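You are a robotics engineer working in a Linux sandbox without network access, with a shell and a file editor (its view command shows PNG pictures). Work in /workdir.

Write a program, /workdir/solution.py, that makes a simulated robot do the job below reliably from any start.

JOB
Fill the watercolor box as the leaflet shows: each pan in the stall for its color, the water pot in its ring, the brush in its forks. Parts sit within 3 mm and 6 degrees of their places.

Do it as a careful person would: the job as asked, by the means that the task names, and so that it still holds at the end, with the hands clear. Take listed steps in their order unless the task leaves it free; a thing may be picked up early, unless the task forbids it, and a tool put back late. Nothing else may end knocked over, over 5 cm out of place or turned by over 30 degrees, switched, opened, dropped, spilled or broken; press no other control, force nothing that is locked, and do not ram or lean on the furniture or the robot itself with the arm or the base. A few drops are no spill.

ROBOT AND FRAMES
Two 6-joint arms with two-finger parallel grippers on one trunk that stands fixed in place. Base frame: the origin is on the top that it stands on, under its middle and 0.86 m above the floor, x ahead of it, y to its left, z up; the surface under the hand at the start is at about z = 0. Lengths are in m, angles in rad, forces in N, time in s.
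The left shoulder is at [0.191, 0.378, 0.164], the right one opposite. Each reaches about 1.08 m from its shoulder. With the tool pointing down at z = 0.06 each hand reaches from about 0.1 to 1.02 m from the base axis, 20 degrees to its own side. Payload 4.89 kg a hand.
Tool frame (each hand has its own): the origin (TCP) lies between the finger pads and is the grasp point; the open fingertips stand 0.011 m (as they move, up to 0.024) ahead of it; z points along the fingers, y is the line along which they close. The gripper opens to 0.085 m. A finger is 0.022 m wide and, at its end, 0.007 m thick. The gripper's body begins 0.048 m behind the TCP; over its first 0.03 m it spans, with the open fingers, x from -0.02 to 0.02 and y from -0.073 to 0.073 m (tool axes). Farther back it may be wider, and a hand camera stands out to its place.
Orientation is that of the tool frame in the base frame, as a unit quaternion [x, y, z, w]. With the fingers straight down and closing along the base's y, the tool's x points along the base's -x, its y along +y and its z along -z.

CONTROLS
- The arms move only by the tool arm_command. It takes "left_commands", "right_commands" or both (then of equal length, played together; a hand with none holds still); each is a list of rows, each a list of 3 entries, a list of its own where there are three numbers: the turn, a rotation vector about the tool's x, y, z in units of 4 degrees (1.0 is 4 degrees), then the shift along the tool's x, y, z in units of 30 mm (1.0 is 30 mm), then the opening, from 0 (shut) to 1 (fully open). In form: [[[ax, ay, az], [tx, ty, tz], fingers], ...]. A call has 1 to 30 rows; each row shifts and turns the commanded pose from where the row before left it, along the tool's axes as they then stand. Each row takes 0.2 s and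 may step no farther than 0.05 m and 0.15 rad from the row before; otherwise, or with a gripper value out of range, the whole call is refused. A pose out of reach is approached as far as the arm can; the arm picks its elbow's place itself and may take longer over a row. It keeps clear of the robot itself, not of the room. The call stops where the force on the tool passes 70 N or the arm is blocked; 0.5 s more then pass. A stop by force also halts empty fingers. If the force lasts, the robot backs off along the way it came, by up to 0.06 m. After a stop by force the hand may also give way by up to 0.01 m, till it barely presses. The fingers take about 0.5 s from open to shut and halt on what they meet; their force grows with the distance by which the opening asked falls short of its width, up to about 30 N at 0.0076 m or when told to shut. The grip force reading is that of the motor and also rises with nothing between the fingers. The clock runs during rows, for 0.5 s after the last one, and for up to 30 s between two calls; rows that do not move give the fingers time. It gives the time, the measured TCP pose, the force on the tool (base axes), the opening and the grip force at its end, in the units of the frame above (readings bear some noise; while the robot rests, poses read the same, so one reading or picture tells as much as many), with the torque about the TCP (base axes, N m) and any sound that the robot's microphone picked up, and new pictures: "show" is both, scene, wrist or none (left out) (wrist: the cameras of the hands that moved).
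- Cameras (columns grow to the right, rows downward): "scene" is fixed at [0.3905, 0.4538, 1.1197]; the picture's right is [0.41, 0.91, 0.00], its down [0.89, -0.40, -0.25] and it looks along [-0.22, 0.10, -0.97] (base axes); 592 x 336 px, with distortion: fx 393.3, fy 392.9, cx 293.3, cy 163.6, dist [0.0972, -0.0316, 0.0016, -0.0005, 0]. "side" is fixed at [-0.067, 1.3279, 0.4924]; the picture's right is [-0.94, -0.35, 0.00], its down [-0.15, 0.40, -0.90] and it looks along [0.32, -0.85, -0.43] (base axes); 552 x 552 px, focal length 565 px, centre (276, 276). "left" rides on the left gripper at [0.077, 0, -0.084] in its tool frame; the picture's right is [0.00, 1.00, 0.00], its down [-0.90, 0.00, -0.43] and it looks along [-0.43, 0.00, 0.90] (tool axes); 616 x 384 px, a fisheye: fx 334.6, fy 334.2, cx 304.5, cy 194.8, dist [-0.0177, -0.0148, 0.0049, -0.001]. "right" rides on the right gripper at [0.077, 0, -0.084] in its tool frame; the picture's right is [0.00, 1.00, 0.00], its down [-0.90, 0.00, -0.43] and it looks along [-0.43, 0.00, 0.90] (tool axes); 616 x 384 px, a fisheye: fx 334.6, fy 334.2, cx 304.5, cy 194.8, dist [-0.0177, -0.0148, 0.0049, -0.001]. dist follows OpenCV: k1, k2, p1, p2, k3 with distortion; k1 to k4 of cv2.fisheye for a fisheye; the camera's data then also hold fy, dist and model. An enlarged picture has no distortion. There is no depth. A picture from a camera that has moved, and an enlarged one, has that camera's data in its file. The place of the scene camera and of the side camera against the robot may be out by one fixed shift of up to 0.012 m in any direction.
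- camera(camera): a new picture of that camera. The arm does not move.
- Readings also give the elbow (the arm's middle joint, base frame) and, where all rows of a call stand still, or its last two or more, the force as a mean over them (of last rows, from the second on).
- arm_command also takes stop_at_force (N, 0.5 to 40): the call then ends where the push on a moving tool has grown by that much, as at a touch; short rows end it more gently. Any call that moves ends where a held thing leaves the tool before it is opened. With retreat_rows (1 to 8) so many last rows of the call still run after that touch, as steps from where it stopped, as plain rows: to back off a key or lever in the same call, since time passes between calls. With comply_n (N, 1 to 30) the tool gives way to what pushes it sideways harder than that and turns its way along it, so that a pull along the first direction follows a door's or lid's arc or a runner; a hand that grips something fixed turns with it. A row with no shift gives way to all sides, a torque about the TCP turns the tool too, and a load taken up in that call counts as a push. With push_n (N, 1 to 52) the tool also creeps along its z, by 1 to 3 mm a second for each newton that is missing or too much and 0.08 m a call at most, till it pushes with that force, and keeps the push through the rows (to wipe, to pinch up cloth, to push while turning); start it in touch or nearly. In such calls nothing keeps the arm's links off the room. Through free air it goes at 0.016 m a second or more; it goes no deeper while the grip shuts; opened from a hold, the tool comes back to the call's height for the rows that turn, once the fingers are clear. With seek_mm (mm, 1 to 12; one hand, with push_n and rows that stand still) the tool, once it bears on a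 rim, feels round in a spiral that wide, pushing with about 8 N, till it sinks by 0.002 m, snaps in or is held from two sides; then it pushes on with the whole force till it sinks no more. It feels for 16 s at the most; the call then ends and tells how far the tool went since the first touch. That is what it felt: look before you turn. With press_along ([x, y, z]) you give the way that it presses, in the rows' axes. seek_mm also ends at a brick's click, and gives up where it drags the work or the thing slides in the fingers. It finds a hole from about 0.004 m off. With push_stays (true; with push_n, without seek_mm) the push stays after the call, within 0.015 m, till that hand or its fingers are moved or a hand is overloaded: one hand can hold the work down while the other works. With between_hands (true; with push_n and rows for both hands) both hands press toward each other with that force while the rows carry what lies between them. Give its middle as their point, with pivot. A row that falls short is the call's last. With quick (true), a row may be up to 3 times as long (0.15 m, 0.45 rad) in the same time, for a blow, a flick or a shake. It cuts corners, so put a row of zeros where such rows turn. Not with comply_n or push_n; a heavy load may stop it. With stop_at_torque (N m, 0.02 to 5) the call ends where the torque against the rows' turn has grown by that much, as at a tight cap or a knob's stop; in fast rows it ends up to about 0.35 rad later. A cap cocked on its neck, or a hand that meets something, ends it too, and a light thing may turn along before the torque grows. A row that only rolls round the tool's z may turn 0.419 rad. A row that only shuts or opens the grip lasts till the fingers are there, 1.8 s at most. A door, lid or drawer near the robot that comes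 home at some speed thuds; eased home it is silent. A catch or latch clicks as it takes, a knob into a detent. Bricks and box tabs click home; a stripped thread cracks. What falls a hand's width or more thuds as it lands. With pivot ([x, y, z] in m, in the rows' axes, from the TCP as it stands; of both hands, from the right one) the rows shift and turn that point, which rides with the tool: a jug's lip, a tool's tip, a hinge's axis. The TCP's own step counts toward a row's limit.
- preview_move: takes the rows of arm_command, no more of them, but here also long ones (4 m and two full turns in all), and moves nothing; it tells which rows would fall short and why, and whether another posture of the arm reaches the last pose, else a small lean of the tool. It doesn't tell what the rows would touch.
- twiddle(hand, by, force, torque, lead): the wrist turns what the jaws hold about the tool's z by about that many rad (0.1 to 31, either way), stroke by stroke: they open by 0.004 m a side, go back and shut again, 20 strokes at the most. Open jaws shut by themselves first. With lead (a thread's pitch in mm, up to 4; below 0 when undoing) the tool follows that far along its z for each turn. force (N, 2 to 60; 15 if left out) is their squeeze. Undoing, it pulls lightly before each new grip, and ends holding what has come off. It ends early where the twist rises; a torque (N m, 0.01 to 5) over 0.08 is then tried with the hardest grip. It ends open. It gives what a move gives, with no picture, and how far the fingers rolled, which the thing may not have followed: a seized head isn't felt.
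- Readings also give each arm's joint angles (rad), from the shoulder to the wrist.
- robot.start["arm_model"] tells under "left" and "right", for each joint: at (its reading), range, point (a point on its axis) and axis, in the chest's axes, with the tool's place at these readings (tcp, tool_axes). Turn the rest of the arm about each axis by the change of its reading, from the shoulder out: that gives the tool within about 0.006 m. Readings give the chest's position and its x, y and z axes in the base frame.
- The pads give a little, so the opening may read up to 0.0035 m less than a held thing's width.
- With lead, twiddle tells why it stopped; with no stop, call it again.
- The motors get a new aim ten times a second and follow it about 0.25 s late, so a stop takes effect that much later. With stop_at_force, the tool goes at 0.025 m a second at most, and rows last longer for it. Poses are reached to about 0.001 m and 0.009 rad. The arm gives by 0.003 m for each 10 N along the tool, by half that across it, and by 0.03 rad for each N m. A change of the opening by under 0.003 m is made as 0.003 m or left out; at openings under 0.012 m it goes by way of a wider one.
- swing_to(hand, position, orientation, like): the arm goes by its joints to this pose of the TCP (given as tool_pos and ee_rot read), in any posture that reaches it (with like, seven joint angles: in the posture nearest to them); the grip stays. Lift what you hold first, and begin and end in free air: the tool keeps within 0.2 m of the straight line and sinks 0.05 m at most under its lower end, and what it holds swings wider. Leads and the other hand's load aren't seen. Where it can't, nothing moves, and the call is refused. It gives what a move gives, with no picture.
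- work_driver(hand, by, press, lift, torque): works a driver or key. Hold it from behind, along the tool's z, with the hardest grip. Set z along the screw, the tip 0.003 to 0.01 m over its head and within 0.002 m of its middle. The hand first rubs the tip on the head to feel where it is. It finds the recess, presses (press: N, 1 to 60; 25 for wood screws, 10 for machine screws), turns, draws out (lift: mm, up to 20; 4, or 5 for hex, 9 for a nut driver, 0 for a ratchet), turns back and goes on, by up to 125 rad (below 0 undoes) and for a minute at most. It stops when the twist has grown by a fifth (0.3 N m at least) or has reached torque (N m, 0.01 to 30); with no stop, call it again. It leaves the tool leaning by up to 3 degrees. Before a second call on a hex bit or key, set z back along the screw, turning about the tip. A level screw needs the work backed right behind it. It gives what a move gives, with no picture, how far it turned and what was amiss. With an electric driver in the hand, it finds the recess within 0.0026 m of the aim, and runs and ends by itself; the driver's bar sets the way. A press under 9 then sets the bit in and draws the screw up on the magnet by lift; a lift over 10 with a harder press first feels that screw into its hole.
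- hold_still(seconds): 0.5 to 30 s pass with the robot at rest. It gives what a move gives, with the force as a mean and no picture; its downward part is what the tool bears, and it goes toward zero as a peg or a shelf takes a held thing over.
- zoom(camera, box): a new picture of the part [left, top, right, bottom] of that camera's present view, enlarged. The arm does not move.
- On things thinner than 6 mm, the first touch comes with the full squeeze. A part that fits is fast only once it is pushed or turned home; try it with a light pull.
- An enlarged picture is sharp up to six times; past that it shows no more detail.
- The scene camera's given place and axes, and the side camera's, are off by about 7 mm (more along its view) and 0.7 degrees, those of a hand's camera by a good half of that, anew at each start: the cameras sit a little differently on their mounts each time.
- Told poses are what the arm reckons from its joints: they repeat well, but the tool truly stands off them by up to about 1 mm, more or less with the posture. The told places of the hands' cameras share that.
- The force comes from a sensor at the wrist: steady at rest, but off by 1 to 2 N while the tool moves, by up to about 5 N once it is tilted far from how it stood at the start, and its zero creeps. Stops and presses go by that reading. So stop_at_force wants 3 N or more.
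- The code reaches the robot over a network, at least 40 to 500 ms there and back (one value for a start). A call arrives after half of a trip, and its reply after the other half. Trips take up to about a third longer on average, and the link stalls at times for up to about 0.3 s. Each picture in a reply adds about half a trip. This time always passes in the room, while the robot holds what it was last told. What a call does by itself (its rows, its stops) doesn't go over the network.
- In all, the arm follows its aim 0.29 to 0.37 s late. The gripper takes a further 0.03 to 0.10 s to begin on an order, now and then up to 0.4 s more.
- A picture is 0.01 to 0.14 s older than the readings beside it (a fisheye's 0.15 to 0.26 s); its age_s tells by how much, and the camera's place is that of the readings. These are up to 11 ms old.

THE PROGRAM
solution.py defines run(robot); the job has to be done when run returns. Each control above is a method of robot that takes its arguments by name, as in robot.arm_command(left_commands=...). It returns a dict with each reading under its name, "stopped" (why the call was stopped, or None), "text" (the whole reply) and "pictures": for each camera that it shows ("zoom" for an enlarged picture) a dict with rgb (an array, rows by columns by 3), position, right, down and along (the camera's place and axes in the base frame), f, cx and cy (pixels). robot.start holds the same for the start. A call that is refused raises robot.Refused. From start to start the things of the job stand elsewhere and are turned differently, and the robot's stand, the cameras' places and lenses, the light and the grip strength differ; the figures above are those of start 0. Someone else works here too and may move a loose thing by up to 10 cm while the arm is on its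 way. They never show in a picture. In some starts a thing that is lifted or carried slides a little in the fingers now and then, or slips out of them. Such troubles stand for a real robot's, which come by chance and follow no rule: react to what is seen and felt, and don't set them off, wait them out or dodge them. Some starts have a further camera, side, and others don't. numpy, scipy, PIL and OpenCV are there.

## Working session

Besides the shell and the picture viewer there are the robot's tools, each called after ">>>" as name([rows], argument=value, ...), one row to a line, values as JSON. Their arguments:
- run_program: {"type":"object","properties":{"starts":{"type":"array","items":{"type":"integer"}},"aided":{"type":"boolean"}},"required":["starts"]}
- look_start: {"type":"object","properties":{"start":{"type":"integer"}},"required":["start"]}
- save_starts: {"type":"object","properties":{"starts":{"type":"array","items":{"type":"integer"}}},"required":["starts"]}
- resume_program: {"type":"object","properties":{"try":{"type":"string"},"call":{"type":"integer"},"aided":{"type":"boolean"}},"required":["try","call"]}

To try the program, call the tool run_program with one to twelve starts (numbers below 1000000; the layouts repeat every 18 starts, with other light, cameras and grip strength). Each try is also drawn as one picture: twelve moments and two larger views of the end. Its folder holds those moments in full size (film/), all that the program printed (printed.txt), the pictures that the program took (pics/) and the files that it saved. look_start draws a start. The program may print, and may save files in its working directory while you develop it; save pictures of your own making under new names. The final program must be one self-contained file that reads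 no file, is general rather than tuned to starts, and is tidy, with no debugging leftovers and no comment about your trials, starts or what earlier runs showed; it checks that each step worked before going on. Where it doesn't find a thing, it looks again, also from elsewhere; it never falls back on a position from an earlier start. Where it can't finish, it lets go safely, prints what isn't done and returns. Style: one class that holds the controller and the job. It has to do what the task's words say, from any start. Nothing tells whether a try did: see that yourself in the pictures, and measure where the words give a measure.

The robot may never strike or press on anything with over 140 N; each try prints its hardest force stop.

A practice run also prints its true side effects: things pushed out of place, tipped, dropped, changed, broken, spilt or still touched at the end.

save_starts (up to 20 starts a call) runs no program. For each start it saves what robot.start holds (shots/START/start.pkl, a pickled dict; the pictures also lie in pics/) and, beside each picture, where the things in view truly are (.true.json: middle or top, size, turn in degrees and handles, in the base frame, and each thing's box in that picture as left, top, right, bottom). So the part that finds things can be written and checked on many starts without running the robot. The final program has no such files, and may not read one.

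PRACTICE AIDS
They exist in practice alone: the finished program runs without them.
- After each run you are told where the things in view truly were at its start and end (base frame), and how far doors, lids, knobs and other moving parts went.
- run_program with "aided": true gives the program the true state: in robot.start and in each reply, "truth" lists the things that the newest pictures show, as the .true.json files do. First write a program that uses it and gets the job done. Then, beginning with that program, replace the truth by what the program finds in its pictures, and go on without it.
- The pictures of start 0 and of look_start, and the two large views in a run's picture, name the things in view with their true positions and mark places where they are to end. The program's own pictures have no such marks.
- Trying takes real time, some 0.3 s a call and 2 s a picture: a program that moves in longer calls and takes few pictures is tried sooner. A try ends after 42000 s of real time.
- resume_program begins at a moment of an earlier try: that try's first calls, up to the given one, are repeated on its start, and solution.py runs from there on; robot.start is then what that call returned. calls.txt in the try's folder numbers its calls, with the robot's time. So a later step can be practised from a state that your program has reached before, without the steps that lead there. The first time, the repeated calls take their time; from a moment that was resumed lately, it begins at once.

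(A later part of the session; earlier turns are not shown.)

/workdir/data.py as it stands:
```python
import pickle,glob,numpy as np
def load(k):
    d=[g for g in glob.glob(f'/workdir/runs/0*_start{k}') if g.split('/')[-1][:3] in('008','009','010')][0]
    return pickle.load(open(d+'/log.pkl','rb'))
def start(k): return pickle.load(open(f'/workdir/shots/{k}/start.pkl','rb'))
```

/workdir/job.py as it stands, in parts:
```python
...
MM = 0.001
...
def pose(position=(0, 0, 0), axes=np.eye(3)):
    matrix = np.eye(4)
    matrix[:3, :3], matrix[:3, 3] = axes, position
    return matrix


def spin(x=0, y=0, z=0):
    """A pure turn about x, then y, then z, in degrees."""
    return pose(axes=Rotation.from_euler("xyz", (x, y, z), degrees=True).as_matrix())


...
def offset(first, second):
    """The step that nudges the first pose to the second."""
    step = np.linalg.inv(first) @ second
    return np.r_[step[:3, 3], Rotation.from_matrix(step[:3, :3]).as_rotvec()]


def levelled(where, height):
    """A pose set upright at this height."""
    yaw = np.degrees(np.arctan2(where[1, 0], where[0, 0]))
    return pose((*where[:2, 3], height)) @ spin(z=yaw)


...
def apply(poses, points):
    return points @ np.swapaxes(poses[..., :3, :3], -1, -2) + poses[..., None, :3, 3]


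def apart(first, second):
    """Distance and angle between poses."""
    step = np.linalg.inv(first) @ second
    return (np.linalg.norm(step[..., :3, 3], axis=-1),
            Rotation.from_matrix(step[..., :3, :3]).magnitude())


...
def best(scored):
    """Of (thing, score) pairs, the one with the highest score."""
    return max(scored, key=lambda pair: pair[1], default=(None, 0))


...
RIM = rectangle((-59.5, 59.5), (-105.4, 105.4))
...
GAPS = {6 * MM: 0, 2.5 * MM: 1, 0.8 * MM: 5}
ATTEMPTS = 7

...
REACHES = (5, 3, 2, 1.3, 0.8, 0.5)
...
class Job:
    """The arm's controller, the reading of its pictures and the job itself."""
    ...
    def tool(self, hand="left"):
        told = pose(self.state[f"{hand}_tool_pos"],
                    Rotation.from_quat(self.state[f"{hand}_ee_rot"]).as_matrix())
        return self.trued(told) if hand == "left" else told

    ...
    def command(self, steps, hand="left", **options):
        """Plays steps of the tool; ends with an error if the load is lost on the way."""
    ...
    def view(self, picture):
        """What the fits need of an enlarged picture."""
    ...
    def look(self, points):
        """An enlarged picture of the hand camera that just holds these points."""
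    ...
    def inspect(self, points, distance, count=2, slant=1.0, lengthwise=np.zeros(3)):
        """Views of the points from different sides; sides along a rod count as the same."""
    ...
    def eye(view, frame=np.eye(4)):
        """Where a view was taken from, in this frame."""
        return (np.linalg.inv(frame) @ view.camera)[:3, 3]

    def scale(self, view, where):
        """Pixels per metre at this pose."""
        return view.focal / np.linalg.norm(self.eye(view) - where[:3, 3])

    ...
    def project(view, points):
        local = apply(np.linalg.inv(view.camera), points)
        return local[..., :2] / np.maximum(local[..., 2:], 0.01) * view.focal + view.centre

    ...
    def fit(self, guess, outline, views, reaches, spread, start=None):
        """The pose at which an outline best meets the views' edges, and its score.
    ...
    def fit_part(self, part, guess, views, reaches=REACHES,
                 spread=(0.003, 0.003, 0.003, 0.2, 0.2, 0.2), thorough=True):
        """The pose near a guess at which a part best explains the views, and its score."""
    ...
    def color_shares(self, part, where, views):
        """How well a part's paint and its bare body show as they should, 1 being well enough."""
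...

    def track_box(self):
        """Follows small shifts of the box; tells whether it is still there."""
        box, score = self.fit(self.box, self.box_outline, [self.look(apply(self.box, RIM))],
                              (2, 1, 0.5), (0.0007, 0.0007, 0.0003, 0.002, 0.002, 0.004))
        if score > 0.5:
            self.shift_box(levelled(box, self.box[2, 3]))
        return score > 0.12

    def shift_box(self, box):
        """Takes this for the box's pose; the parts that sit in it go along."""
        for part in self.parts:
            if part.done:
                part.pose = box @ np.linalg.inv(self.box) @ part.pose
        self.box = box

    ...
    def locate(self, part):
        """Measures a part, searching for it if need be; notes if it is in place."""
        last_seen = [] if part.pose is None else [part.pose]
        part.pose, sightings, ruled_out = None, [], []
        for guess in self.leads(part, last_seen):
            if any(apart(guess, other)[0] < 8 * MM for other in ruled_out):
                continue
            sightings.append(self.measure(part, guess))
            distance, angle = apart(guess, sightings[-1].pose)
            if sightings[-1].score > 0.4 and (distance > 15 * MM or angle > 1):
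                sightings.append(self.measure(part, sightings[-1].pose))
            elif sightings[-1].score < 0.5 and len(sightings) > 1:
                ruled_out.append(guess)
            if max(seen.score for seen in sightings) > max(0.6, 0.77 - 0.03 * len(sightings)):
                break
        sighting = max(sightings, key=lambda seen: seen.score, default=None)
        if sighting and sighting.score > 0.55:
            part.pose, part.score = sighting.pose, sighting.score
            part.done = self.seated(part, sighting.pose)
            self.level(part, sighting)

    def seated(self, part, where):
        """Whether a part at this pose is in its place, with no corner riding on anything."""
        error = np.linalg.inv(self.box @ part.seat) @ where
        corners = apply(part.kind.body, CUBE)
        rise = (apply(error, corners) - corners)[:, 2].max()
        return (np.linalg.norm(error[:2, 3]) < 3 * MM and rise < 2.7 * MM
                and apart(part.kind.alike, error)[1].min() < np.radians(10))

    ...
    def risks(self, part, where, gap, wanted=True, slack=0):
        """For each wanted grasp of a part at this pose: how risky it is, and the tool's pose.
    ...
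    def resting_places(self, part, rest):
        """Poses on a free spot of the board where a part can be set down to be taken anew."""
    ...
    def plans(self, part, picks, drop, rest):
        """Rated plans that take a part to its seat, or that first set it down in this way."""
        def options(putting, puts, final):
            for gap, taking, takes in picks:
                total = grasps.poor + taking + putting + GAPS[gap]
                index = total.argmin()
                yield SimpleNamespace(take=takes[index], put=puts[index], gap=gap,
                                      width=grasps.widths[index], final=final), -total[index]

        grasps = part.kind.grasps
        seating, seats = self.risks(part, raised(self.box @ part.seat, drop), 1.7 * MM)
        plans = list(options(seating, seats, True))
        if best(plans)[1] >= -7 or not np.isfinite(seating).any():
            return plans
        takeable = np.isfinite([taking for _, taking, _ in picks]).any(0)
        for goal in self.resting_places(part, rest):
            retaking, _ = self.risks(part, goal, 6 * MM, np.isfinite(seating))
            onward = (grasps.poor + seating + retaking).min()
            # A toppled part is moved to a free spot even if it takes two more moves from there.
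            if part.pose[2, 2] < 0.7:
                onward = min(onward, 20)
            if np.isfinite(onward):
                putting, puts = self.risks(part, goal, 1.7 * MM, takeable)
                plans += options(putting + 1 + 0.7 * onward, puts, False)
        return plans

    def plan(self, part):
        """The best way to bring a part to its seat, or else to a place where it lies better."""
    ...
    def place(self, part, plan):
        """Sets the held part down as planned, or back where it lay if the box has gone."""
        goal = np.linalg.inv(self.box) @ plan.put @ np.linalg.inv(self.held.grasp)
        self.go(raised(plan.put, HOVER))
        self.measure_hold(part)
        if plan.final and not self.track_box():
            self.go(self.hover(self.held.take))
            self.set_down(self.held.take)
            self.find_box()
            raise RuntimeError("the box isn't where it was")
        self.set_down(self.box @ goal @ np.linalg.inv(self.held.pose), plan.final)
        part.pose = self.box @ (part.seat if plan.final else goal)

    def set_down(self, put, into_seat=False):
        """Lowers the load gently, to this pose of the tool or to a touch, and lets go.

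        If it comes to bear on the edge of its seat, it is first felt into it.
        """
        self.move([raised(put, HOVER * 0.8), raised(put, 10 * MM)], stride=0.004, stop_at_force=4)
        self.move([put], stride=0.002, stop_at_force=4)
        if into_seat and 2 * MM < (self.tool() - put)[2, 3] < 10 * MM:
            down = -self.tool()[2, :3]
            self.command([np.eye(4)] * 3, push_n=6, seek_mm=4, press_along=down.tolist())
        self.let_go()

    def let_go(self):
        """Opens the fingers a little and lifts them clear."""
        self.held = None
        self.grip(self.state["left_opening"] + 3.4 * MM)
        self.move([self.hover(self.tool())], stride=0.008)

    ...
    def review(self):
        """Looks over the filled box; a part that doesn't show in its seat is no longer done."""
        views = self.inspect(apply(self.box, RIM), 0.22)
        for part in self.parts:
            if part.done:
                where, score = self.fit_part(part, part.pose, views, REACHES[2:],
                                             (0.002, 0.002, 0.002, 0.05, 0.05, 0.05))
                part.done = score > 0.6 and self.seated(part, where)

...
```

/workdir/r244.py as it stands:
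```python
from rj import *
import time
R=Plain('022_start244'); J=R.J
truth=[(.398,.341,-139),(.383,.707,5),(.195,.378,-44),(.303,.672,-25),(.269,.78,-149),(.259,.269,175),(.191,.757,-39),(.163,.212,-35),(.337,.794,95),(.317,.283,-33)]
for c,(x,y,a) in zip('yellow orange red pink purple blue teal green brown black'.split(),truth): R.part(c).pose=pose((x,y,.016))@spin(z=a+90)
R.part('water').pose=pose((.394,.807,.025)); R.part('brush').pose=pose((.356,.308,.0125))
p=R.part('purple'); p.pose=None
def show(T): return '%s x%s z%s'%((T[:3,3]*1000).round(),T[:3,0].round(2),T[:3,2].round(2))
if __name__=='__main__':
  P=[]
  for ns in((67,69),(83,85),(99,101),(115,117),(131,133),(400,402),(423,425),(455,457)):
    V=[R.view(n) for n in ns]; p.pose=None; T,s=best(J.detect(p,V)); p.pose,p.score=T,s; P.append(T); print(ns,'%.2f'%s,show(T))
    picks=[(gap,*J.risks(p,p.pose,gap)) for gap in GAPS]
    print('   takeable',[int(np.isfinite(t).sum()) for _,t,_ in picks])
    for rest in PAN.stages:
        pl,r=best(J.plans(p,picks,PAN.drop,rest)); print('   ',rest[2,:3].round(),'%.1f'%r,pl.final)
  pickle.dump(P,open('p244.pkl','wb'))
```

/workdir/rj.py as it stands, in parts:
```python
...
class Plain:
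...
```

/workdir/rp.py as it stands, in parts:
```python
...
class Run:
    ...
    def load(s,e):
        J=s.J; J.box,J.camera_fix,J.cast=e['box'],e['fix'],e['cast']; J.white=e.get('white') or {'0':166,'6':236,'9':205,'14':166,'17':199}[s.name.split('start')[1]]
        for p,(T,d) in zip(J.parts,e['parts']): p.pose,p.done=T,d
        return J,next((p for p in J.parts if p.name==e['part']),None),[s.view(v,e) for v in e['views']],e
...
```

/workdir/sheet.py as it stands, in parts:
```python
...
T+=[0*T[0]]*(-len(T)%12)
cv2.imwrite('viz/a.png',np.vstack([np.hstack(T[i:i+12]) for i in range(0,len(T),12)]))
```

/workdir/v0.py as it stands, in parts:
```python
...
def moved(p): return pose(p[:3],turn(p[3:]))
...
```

```bash
cd /workdir && export OMP_NUM_THREADS=1 OPENBLAS_NUM_THREADS=1 && python - <<'E'
s=open('job.py').read()
def rep(old,new):
    global s
    assert s.count(old)==1,old
    s=s.replace(old,new)
rep('''    def track_box(self):
        """Follows small shifts of the box; tells whether it is still there."""
        box, score = self.fit(self.box, self.box_outline, [self.look(apply(self.box, RIM))],
                              (2, 1, 0.5), (0.0007, 0.0007, 0.0003, 0.002, 0.002, 0.004))
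        if score > 0.5:
            self.shift_box(levelled(box, self.box[2, 3]))
        return score > 0.12
''','''    def track_box(self, views):
        """Follows shifts of the box by some millimetres; tells whether it is still there."""
        def refit(reaches, shift, twist, doubt):
            spread = (shift, shift, 0.0003, 0.002, 0.002, twist)
            where, score = self.fit(self.box, self.box_outline, views, reaches, spread)
            return where, score - doubt

        found, score = best([refit((2, 1, 0.5), 0.0007, 0.004, 0),
                             refit((5, 3, 2, 1, 0.5), 0.003, 0.01, 0.12)])
        if score > 0.5:
            self.shift_box(levelled(found, self.box[2, 3]))
        return score > 0.12

    def look_over_box(self):
        """Views of the whole tray, by which its pose is brought up to date."""
        views = self.inspect(apply(self.box, RIM), 0.22)
        if views:
            self.track_box(views)
        return views
''')
rep('''            part.pose, part.score = sighting.pose, sighting.score
            part.done = self.seated(part, sighting.pose)
''','''            part.pose, part.score = sighting.pose, sighting.score
            # If the part only just misses its seat, it may be the box that has moved.
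            near_seat = apart(self.box @ part.seat, part.pose)[0] < 8 * MM
            if near_seat and not self.seated(part, part.pose):
                self.look_over_box()
            part.done = self.seated(part, part.pose)
''')
rep('''        if plan.final and not self.track_box():
''','''        if plan.final and not self.track_box([self.look(apply(self.box, RIM))]):
''')
rep('''        If it comes to bear on the edge of its seat, it is first felt into it.
''','''        If it comes to bear on the edge of its seat, it is felt into it, which may drag the box.
''')
rep('''        if into_seat and 2 * MM < (self.tool() - put)[2, 3] < 10 * MM:
            down = -self.tool()[2, :3]
            self.command([np.eye(4)] * 3, push_n=6, seek_mm=4, press_along=down.tolist())
        self.let_go()
''','''        on_edge = into_seat and 2 * MM < (self.tool() - put)[2, 3] < 10 * MM
        if on_edge:
            down = -self.tool()[2, :3]
            self.command([np.eye(4)] * 3, push_n=6, seek_mm=4, press_along=down.tolist())
        self.let_go()
        if on_edge:
            self.look_over_box()
''')
rep('''        views = self.inspect(apply(self.box, RIM), 0.22)
        for part in self.parts:
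            if part.done:
''','''        views = self.look_over_box()
        for part in self.parts:
            if part.done:
''')
rep('''        takeable = np.isfinite([taking for _, taking, _ in picks]).any(0)
        for goal in self.resting_places(part, rest):
            retaking, _ = self.risks(part, goal, 6 * MM, np.isfinite(seating))
            onward = (grasps.poor + seating + retaking).min()
            # A toppled part is moved to a free spot even if it takes two more moves from there.
''','''        takeable = np.isfinite([taking for _, taking, _ in picks]).any(0)
        # From where it is set down, the part goes on to its seat or is first stood upright.
        ending = seating
        for goal in self.resting_places(part, spin()) if rest[2, 2] < 0.7 else []:
            ending = np.minimum(ending, self.risks(part, goal, 1.7 * MM)[0] + 5)
        for goal in self.resting_places(part, rest):
            retaking, _ = self.risks(part, goal, 6 * MM, np.isfinite(ending))
            onward = (grasps.poor + ending + retaking).min()
            # A toppled part is moved to a free spot even if it takes more moves from there.
''')
rep("ATTEMPTS = 7","ATTEMPTS = 10")
open('job.py','w').write(s)
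E
awk 'length>100' job.py
cat > pl2.py <<'E'
"""chains of plans for toppled parts: number of moves until a final plan"""
import sys,importlib,time,pickle,numpy as np
from types import SimpleNamespace
from data import start
M=importlib.import_module(sys.argv[1]); pose,spin,MM=M.pose,M.spin,M.MM
def chain(seed):
    rng=np.random.default_rng(seed); J=M.Job(SimpleNamespace(start=start(0))); J.box=pose((.2307,.52,.012))
    J.state=dict(J.state,left_tool_pos=[.3,.5,.12])
    k=int(rng.integers(0,11)) if seed%5 else 10; p=J.parts[k]; placed=[(.356,.27),(.356,.31),(.356,.35)]
    def spot():
        while 1:
            q=(rng.uniform(.14,.41),.52+rng.choice([-1,1])*rng.uniform(.145,.32))
            if all(np.hypot(q[0]-a,q[1]-b)>.05 for a,b in placed): placed.append(q); return q
    for i,o in enumerate(J.parts):
        if i<k: o.pose,o.done=J.box@o.seat,True
        elif o.kind is M.BRUSH: o.pose=pose((.356,.308,.0125))
        else:
            rest=spin() if i>k else [spin(x=90),spin(x=180),spin(y=90),spin(x=90)][rng.integers(4)]
            q=spot(); h=-M.apply(rest@o.kind.body,M.CUBE)[:,2].min()
            o.pose=pose((*q,.008+h))@spin(z=rng.uniform(0,360))@rest
    z0=p.pose[2,:3].round(); at=p.pose[:2,3].round(2); ts=[]
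    for n in range(1,9):
        t=time.time(); plan=J.plan(p); ts.append(time.time()-t)
        if plan is None: return seed,p.name,z0,at,-n,max(ts)
        if plan.final: return seed,p.name,z0,at,n,max(ts)
        J.tried.append(plan.take); p.pose=plan.put@np.linalg.inv(plan.take)@p.pose
    return seed,p.name,z0,at,99,max(ts)
O=[chain(s) for s in range(int(sys.argv[2]))]
from collections import Counter
print(sys.argv[1],sorted(Counter(o[4] for o in O).items()),'slowest plan %.0fs'%max(o[5] for o in O))
for o in O:
    if not 0<o[4]<4: print('  ',*o[:5])
E
(python pl2.py job_v8 60 > pl_old.txt 2>&1 &); timeout 570 python pl2.py job 60 > pl_new.txt 2>&1; cat pl_old.txt pl_new.txt
```

```text
job_v8 [(1, 23), (2, 26), (3, 10), (5, 1)] slowest plan 55s
   21 red pan [0. 1. 0.] [0.3  0.36] 5
```

```bash
cd /workdir && cat pl_old.txt pl_new.txt; pgrep -af "pl2.py"; md5sum job.py solution.py job_v8.py; diff job_v8.py job.py
```

```text
job_v8 [(1, 23), (2, 26), (3, 10), (5, 1)] slowest plan 55s
   21 red pan [0. 1. 0.] [0.3  0.36] 5
04a3038dd95e813eed1832769efecd7f  job.py
5e08230eaee3ed04106dd228350f56fc  solution.py
5e08230eaee3ed04106dd228350f56fc  job_v8.py
312c312
< ATTEMPTS = 7
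---
> ATTEMPTS = 10
1033,1036c1033,1041
<     def track_box(self):
<         """Follows small shifts of the box; tells whether it is still there."""
<         box, score = self.fit(self.box, self.box_outline, [self.look(apply(self.box, RIM))],
<                               (2, 1, 0.5), (0.0007, 0.0007, 0.0003, 0.002, 0.002, 0.004))
---
>     def track_box(self, views):
>         """Follows shifts of the box by some millimetres; tells whether it is still there."""
>         def refit(reaches, shift, twist, doubt):
>             spread = (shift, shift, 0.0003, 0.002, 0.002, twist)
>             where, score = self.fit(self.box, self.box_outline, views, reaches, spread)
>             return where, score - doubt
> 
>         found, score = best([refit((2, 1, 0.5), 0.0007, 0.004, 0),
>                              refit((5, 3, 2, 1, 0.5), 0.003, 0.01, 0.12)])
1038c1043
<             self.shift_box(levelled(box, self.box[2, 3]))
---
>             self.shift_box(levelled(found, self.box[2, 3]))
1040a1046,1052
>     def look_over_box(self):
>         """Views of the whole tray, by which its pose is brought up to date."""
>         views = self.inspect(apply(self.box, RIM), 0.22)
>         if views:
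>             self.track_box(views)
>         return views
> 
1250c1262,1266
<             part.done = self.seated(part, sighting.pose)
---
>             # If the part only just misses its seat, it may be the box that has moved.
>             near_seat = apart(self.box @ part.seat, part.pose)[0] < 8 * MM
>             if near_seat and not self.seated(part, part.pose):
>                 self.look_over_box()
>             part.done = self.seated(part, part.pose)
1328a1345,1348
>         # From where it is set down, the part goes on to its seat or is first stood upright.
>         ending = seating
>         for goal in self.resting_places(part, spin()) if rest[2, 2] < 0.7 else []:
>             ending = np.minimum(ending, self.risks(part, goal, 1.7 * MM)[0] + 5)
1330,1332c1350,1352
<             retaking, _ = self.risks(part, goal, 6 * MM, np.isfinite(seating))
<             onward = (grasps.poor + seating + retaking).min()
<             # A toppled part is moved to a free spot even if it takes two more moves from there.
---
>             retaking, _ = self.risks(part, goal, 6 * MM, np.isfinite(ending))
>             onward = (grasps.poor + ending + retaking).min()
>             # A toppled part is moved to a free spot even if it takes more moves from there.
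1398c1418
<         if plan.final and not self.track_box():
---
>         if plan.final and not self.track_box([self.look(apply(self.box, RIM))]):
1409c1429
<         If it comes to bear on the edge of its seat, it is first felt into it.
---
>         If it comes to bear on the edge of its seat, it is felt into it, which may drag the box.
1413c1433,1434
<         if into_seat and 2 * MM < (self.tool() - put)[2, 3] < 10 * MM:
---
>         on_edge = into_seat and 2 * MM < (self.tool() - put)[2, 3] < 10 * MM
>         if on_edge:
1416a1438,1439
>         if on_edge:
>             self.look_over_box()
1459c1482
<         views = self.inspect(apply(self.box, RIM), 0.22)
---
>         views = self.look_over_box()
```

```bash
cd /workdir && export OMP_NUM_THREADS=1 OPENBLAS_NUM_THREADS=1; (nohup python pl2.py job 60 > pl_new.txt 2>&1 &) ; cat > r244b.py <<'E'
from r244 import *
J.state=dict(J.state,left_tool_pos=[.3,.4,.12],left_ee_rot=[0,1,0,0])
P=pickle.load(open('p244.pkl','rb'))
for i in (0,1,4,6):
    p.pose=P[i]; J.tried=[]; out=[]
    for n in range(6):
        t=time.time(); pl=J.plan(p); dt=time.time()-t
        if pl is None: out.append('none'); break
        J.tried.append(pl.take); p.pose=pl.put@np.linalg.inv(pl.take)@p.pose
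        out.append('%s z%s %.0fs'%('SEAT' if pl.final else 'stage',p.pose[:3,2].round(1),dt))
        if pl.final: break
    print(show(P[i]),'->',out,flush=True)
# last look 404
v=R.view(404,.048); p.pose=P[5]; p.score=.99
print('404',J.fit_part(p,p.pose,[v],REACHES[2:],(0.0007,0.0007,0.0003,0.02,0.02,0.02))[1],J.color_shares(p,p.pose,[v]))
v=R.view(411,.048); print('411',J.fit_part(p,p.pose,[v],REACHES[2:],(0.0007,0.0007,0.0003,0.02,0.02,0.02))[1],J.color_shares(p,p.pose,[v]))
E
timeout 500 python r244b.py
```

```text
[280. 361.  20.] x[-1.    0.02  0.01] z[0.02 1.   0.  ] -> ['stage z[0.5 0.9 0. ] 8s', 'stage z[-0. -0.  1.] 2s', 'SEAT z[-0. -0.  1.] 1s']
[280. 361.  20.] x[ 0.49  0.87 -0.  ] z[-0.87  0.49 -0.  ] -> ['stage z[0.5 0.9 0. ] 7s', 'stage z[-0. -0.  1.] 2s', 'SEAT z[-0. -0.  1.] 1s']
[281. 361.  20.] x[-0.87  0.5   0.  ] z[-0.5  -0.87  0.01] -> ['stage z[-0. -1. -0.] 6s', 'stage z[-0. -0.  1.] 2s', 'SEAT z[-0. -0.  1.] 1s']
[281. 340.  20.] x[-0.5   0.87 -0.  ] z[-0.87 -0.5   0.01] -> ['stage z[-0. -1. -0.] 6s', 'stage z[-0. -0.  1.] 2s', 'SEAT z[-0. -0.  1.] 1s']
404 0.44086477320898687 [np.float64(1.1105969458583989), np.float64(1.2903225806451613)]
411 0.9543918918918919 [np.float64(2.128020347604917), np.float64(1.2903225806451613)]
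```

```bash
cd /workdir && export OMP_NUM_THREADS=1 OPENBLAS_NUM_THREADS=1 && python - <<'E'
from rj import *
R=Plain('022_start250'); J=R.J; B0=J.box.copy()
for p in J.parts[:11]: p.pose,p.done=J.box@p.seat,True
b=R.part('brush')
for ns,over in (((417,419),(518,520)),((502,504),(518,520)),((651,653),(659,661))):
    J.shift_box(B0); b.pose=None
    V=[R.view(n,.012) for n in ns]; T,s=best(J.fit_part(b,J.box@b.seat,V,r) for r in(REACHES,REACHES[3:])); T=T@spin(y=np.degrees(np.arctan2(T[2,0],T[2,2]))); b.pose=T
    e=lambda:((np.linalg.inv(J.box@b.seat)@T)[:3,3]*1000,J.seated(b,T))
    before=e(); J.track_box([R.view(n,.012) for n in over]); print(ns,'%.2f'%s,'stale box',before,'| box moved',(offset(B0,J.box)*1000)[[0,1]],e())
E
```

```text
(417, 419) 0.87 stale box (array([2.16, 2.15, 1.91]), np.False_) | box moved [ 0.77 -2.97] (array([1.37, 5.13, 1.91]), np.False_)
(502, 504) 0.82 stale box (array([1.43, 0.6 , 1.83]), np.False_) | box moved [ 0.77 -2.97] (array([0.64, 3.58, 1.82]), np.False_)
(651, 653) 0.86 stale box (array([0.81, 0.39, 1.7 ]), np.False_) | box moved [ 0.14 -2.89] (array([0.62, 3.28, 1.7 ]), np.False_)
```

```bash
cd /workdir && export OMP_NUM_THREADS=1 OPENBLAS_NUM_THREADS=1 && python - <<'E'
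from rj import *
T=[]
for run,ns in (('022_start250',(417,419)),('022_start244',(392,394))):
    R=Plain(run); J=R.J; row=[]
    for n in ns:
        v=R.view(n); u=J.project(v,apply(J.box,np.array([[0,.066,.017]])))[0]; h=J.scale(v,J.box)*.022
        k=400/(2*h); im=cv2.warpAffine(cv2.imread(R.pic[n]),np.array([[k,0,200-k*u[0]],[0,k,200-k*u[1]]]),(400,400),flags=cv2.INTER_CUBIC)
        cv2.putText(im,'%s #%d'%(run[-3:],n),(4,20),0,.7,(255,0,0),2); row.append(im)
    T.append(np.hstack(row))
cv2.imwrite('viz/a.png',np.vstack(T))
E
cat pl_new.txt
```

```text
(no output)
```

View /workdir/viz/a.png

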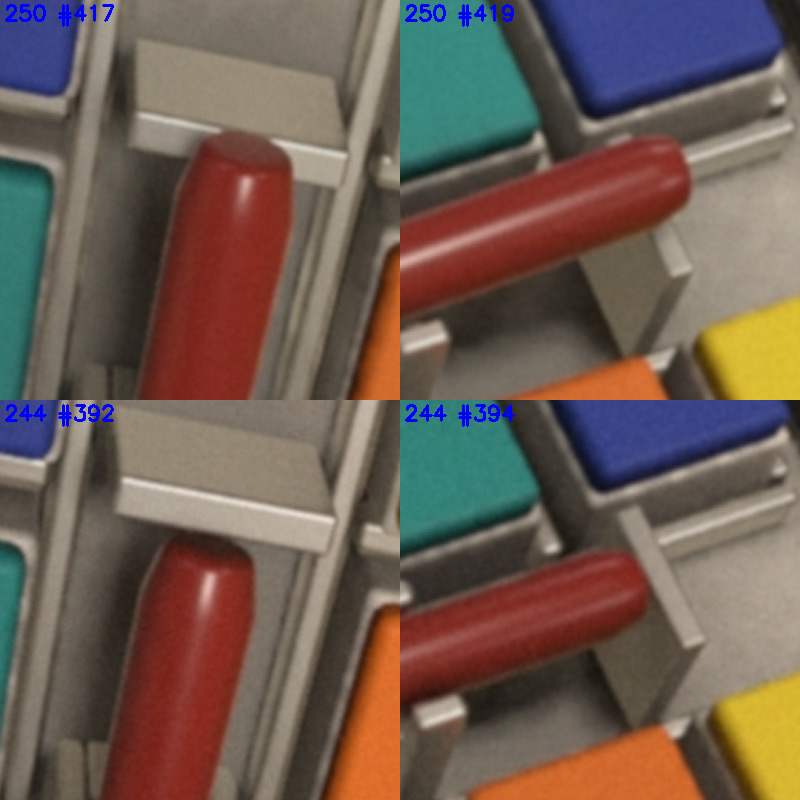

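```bash
cd /workdir && for i in $(seq 55); do pgrep -f "pl2.py job" >/dev/null || break; sleep 10; done; cat pl_old.txt pl_new.txt; pgrep -af pl2.py
```

```text
job_v8 [(1, 23), (2, 26), (3, 10), (5, 1)] slowest plan 55s
   21 red pan [0. 1. 0.] [0.3  0.36] 5
job [(1, 23), (2, 26), (3, 11)] slowest plan 60s
```

```bash
cd /workdir && python -c "import ast;ast.parse(open('job.py').read())" && awk 'length>100' job.py && cp job.py job_v9.py && cp job.py solution.py && md5sum job.py solution.py
```

```text
04a3038dd95e813eed1832769efecd7f  job.py
04a3038dd95e813eed1832769efecd7f  solution.py
```

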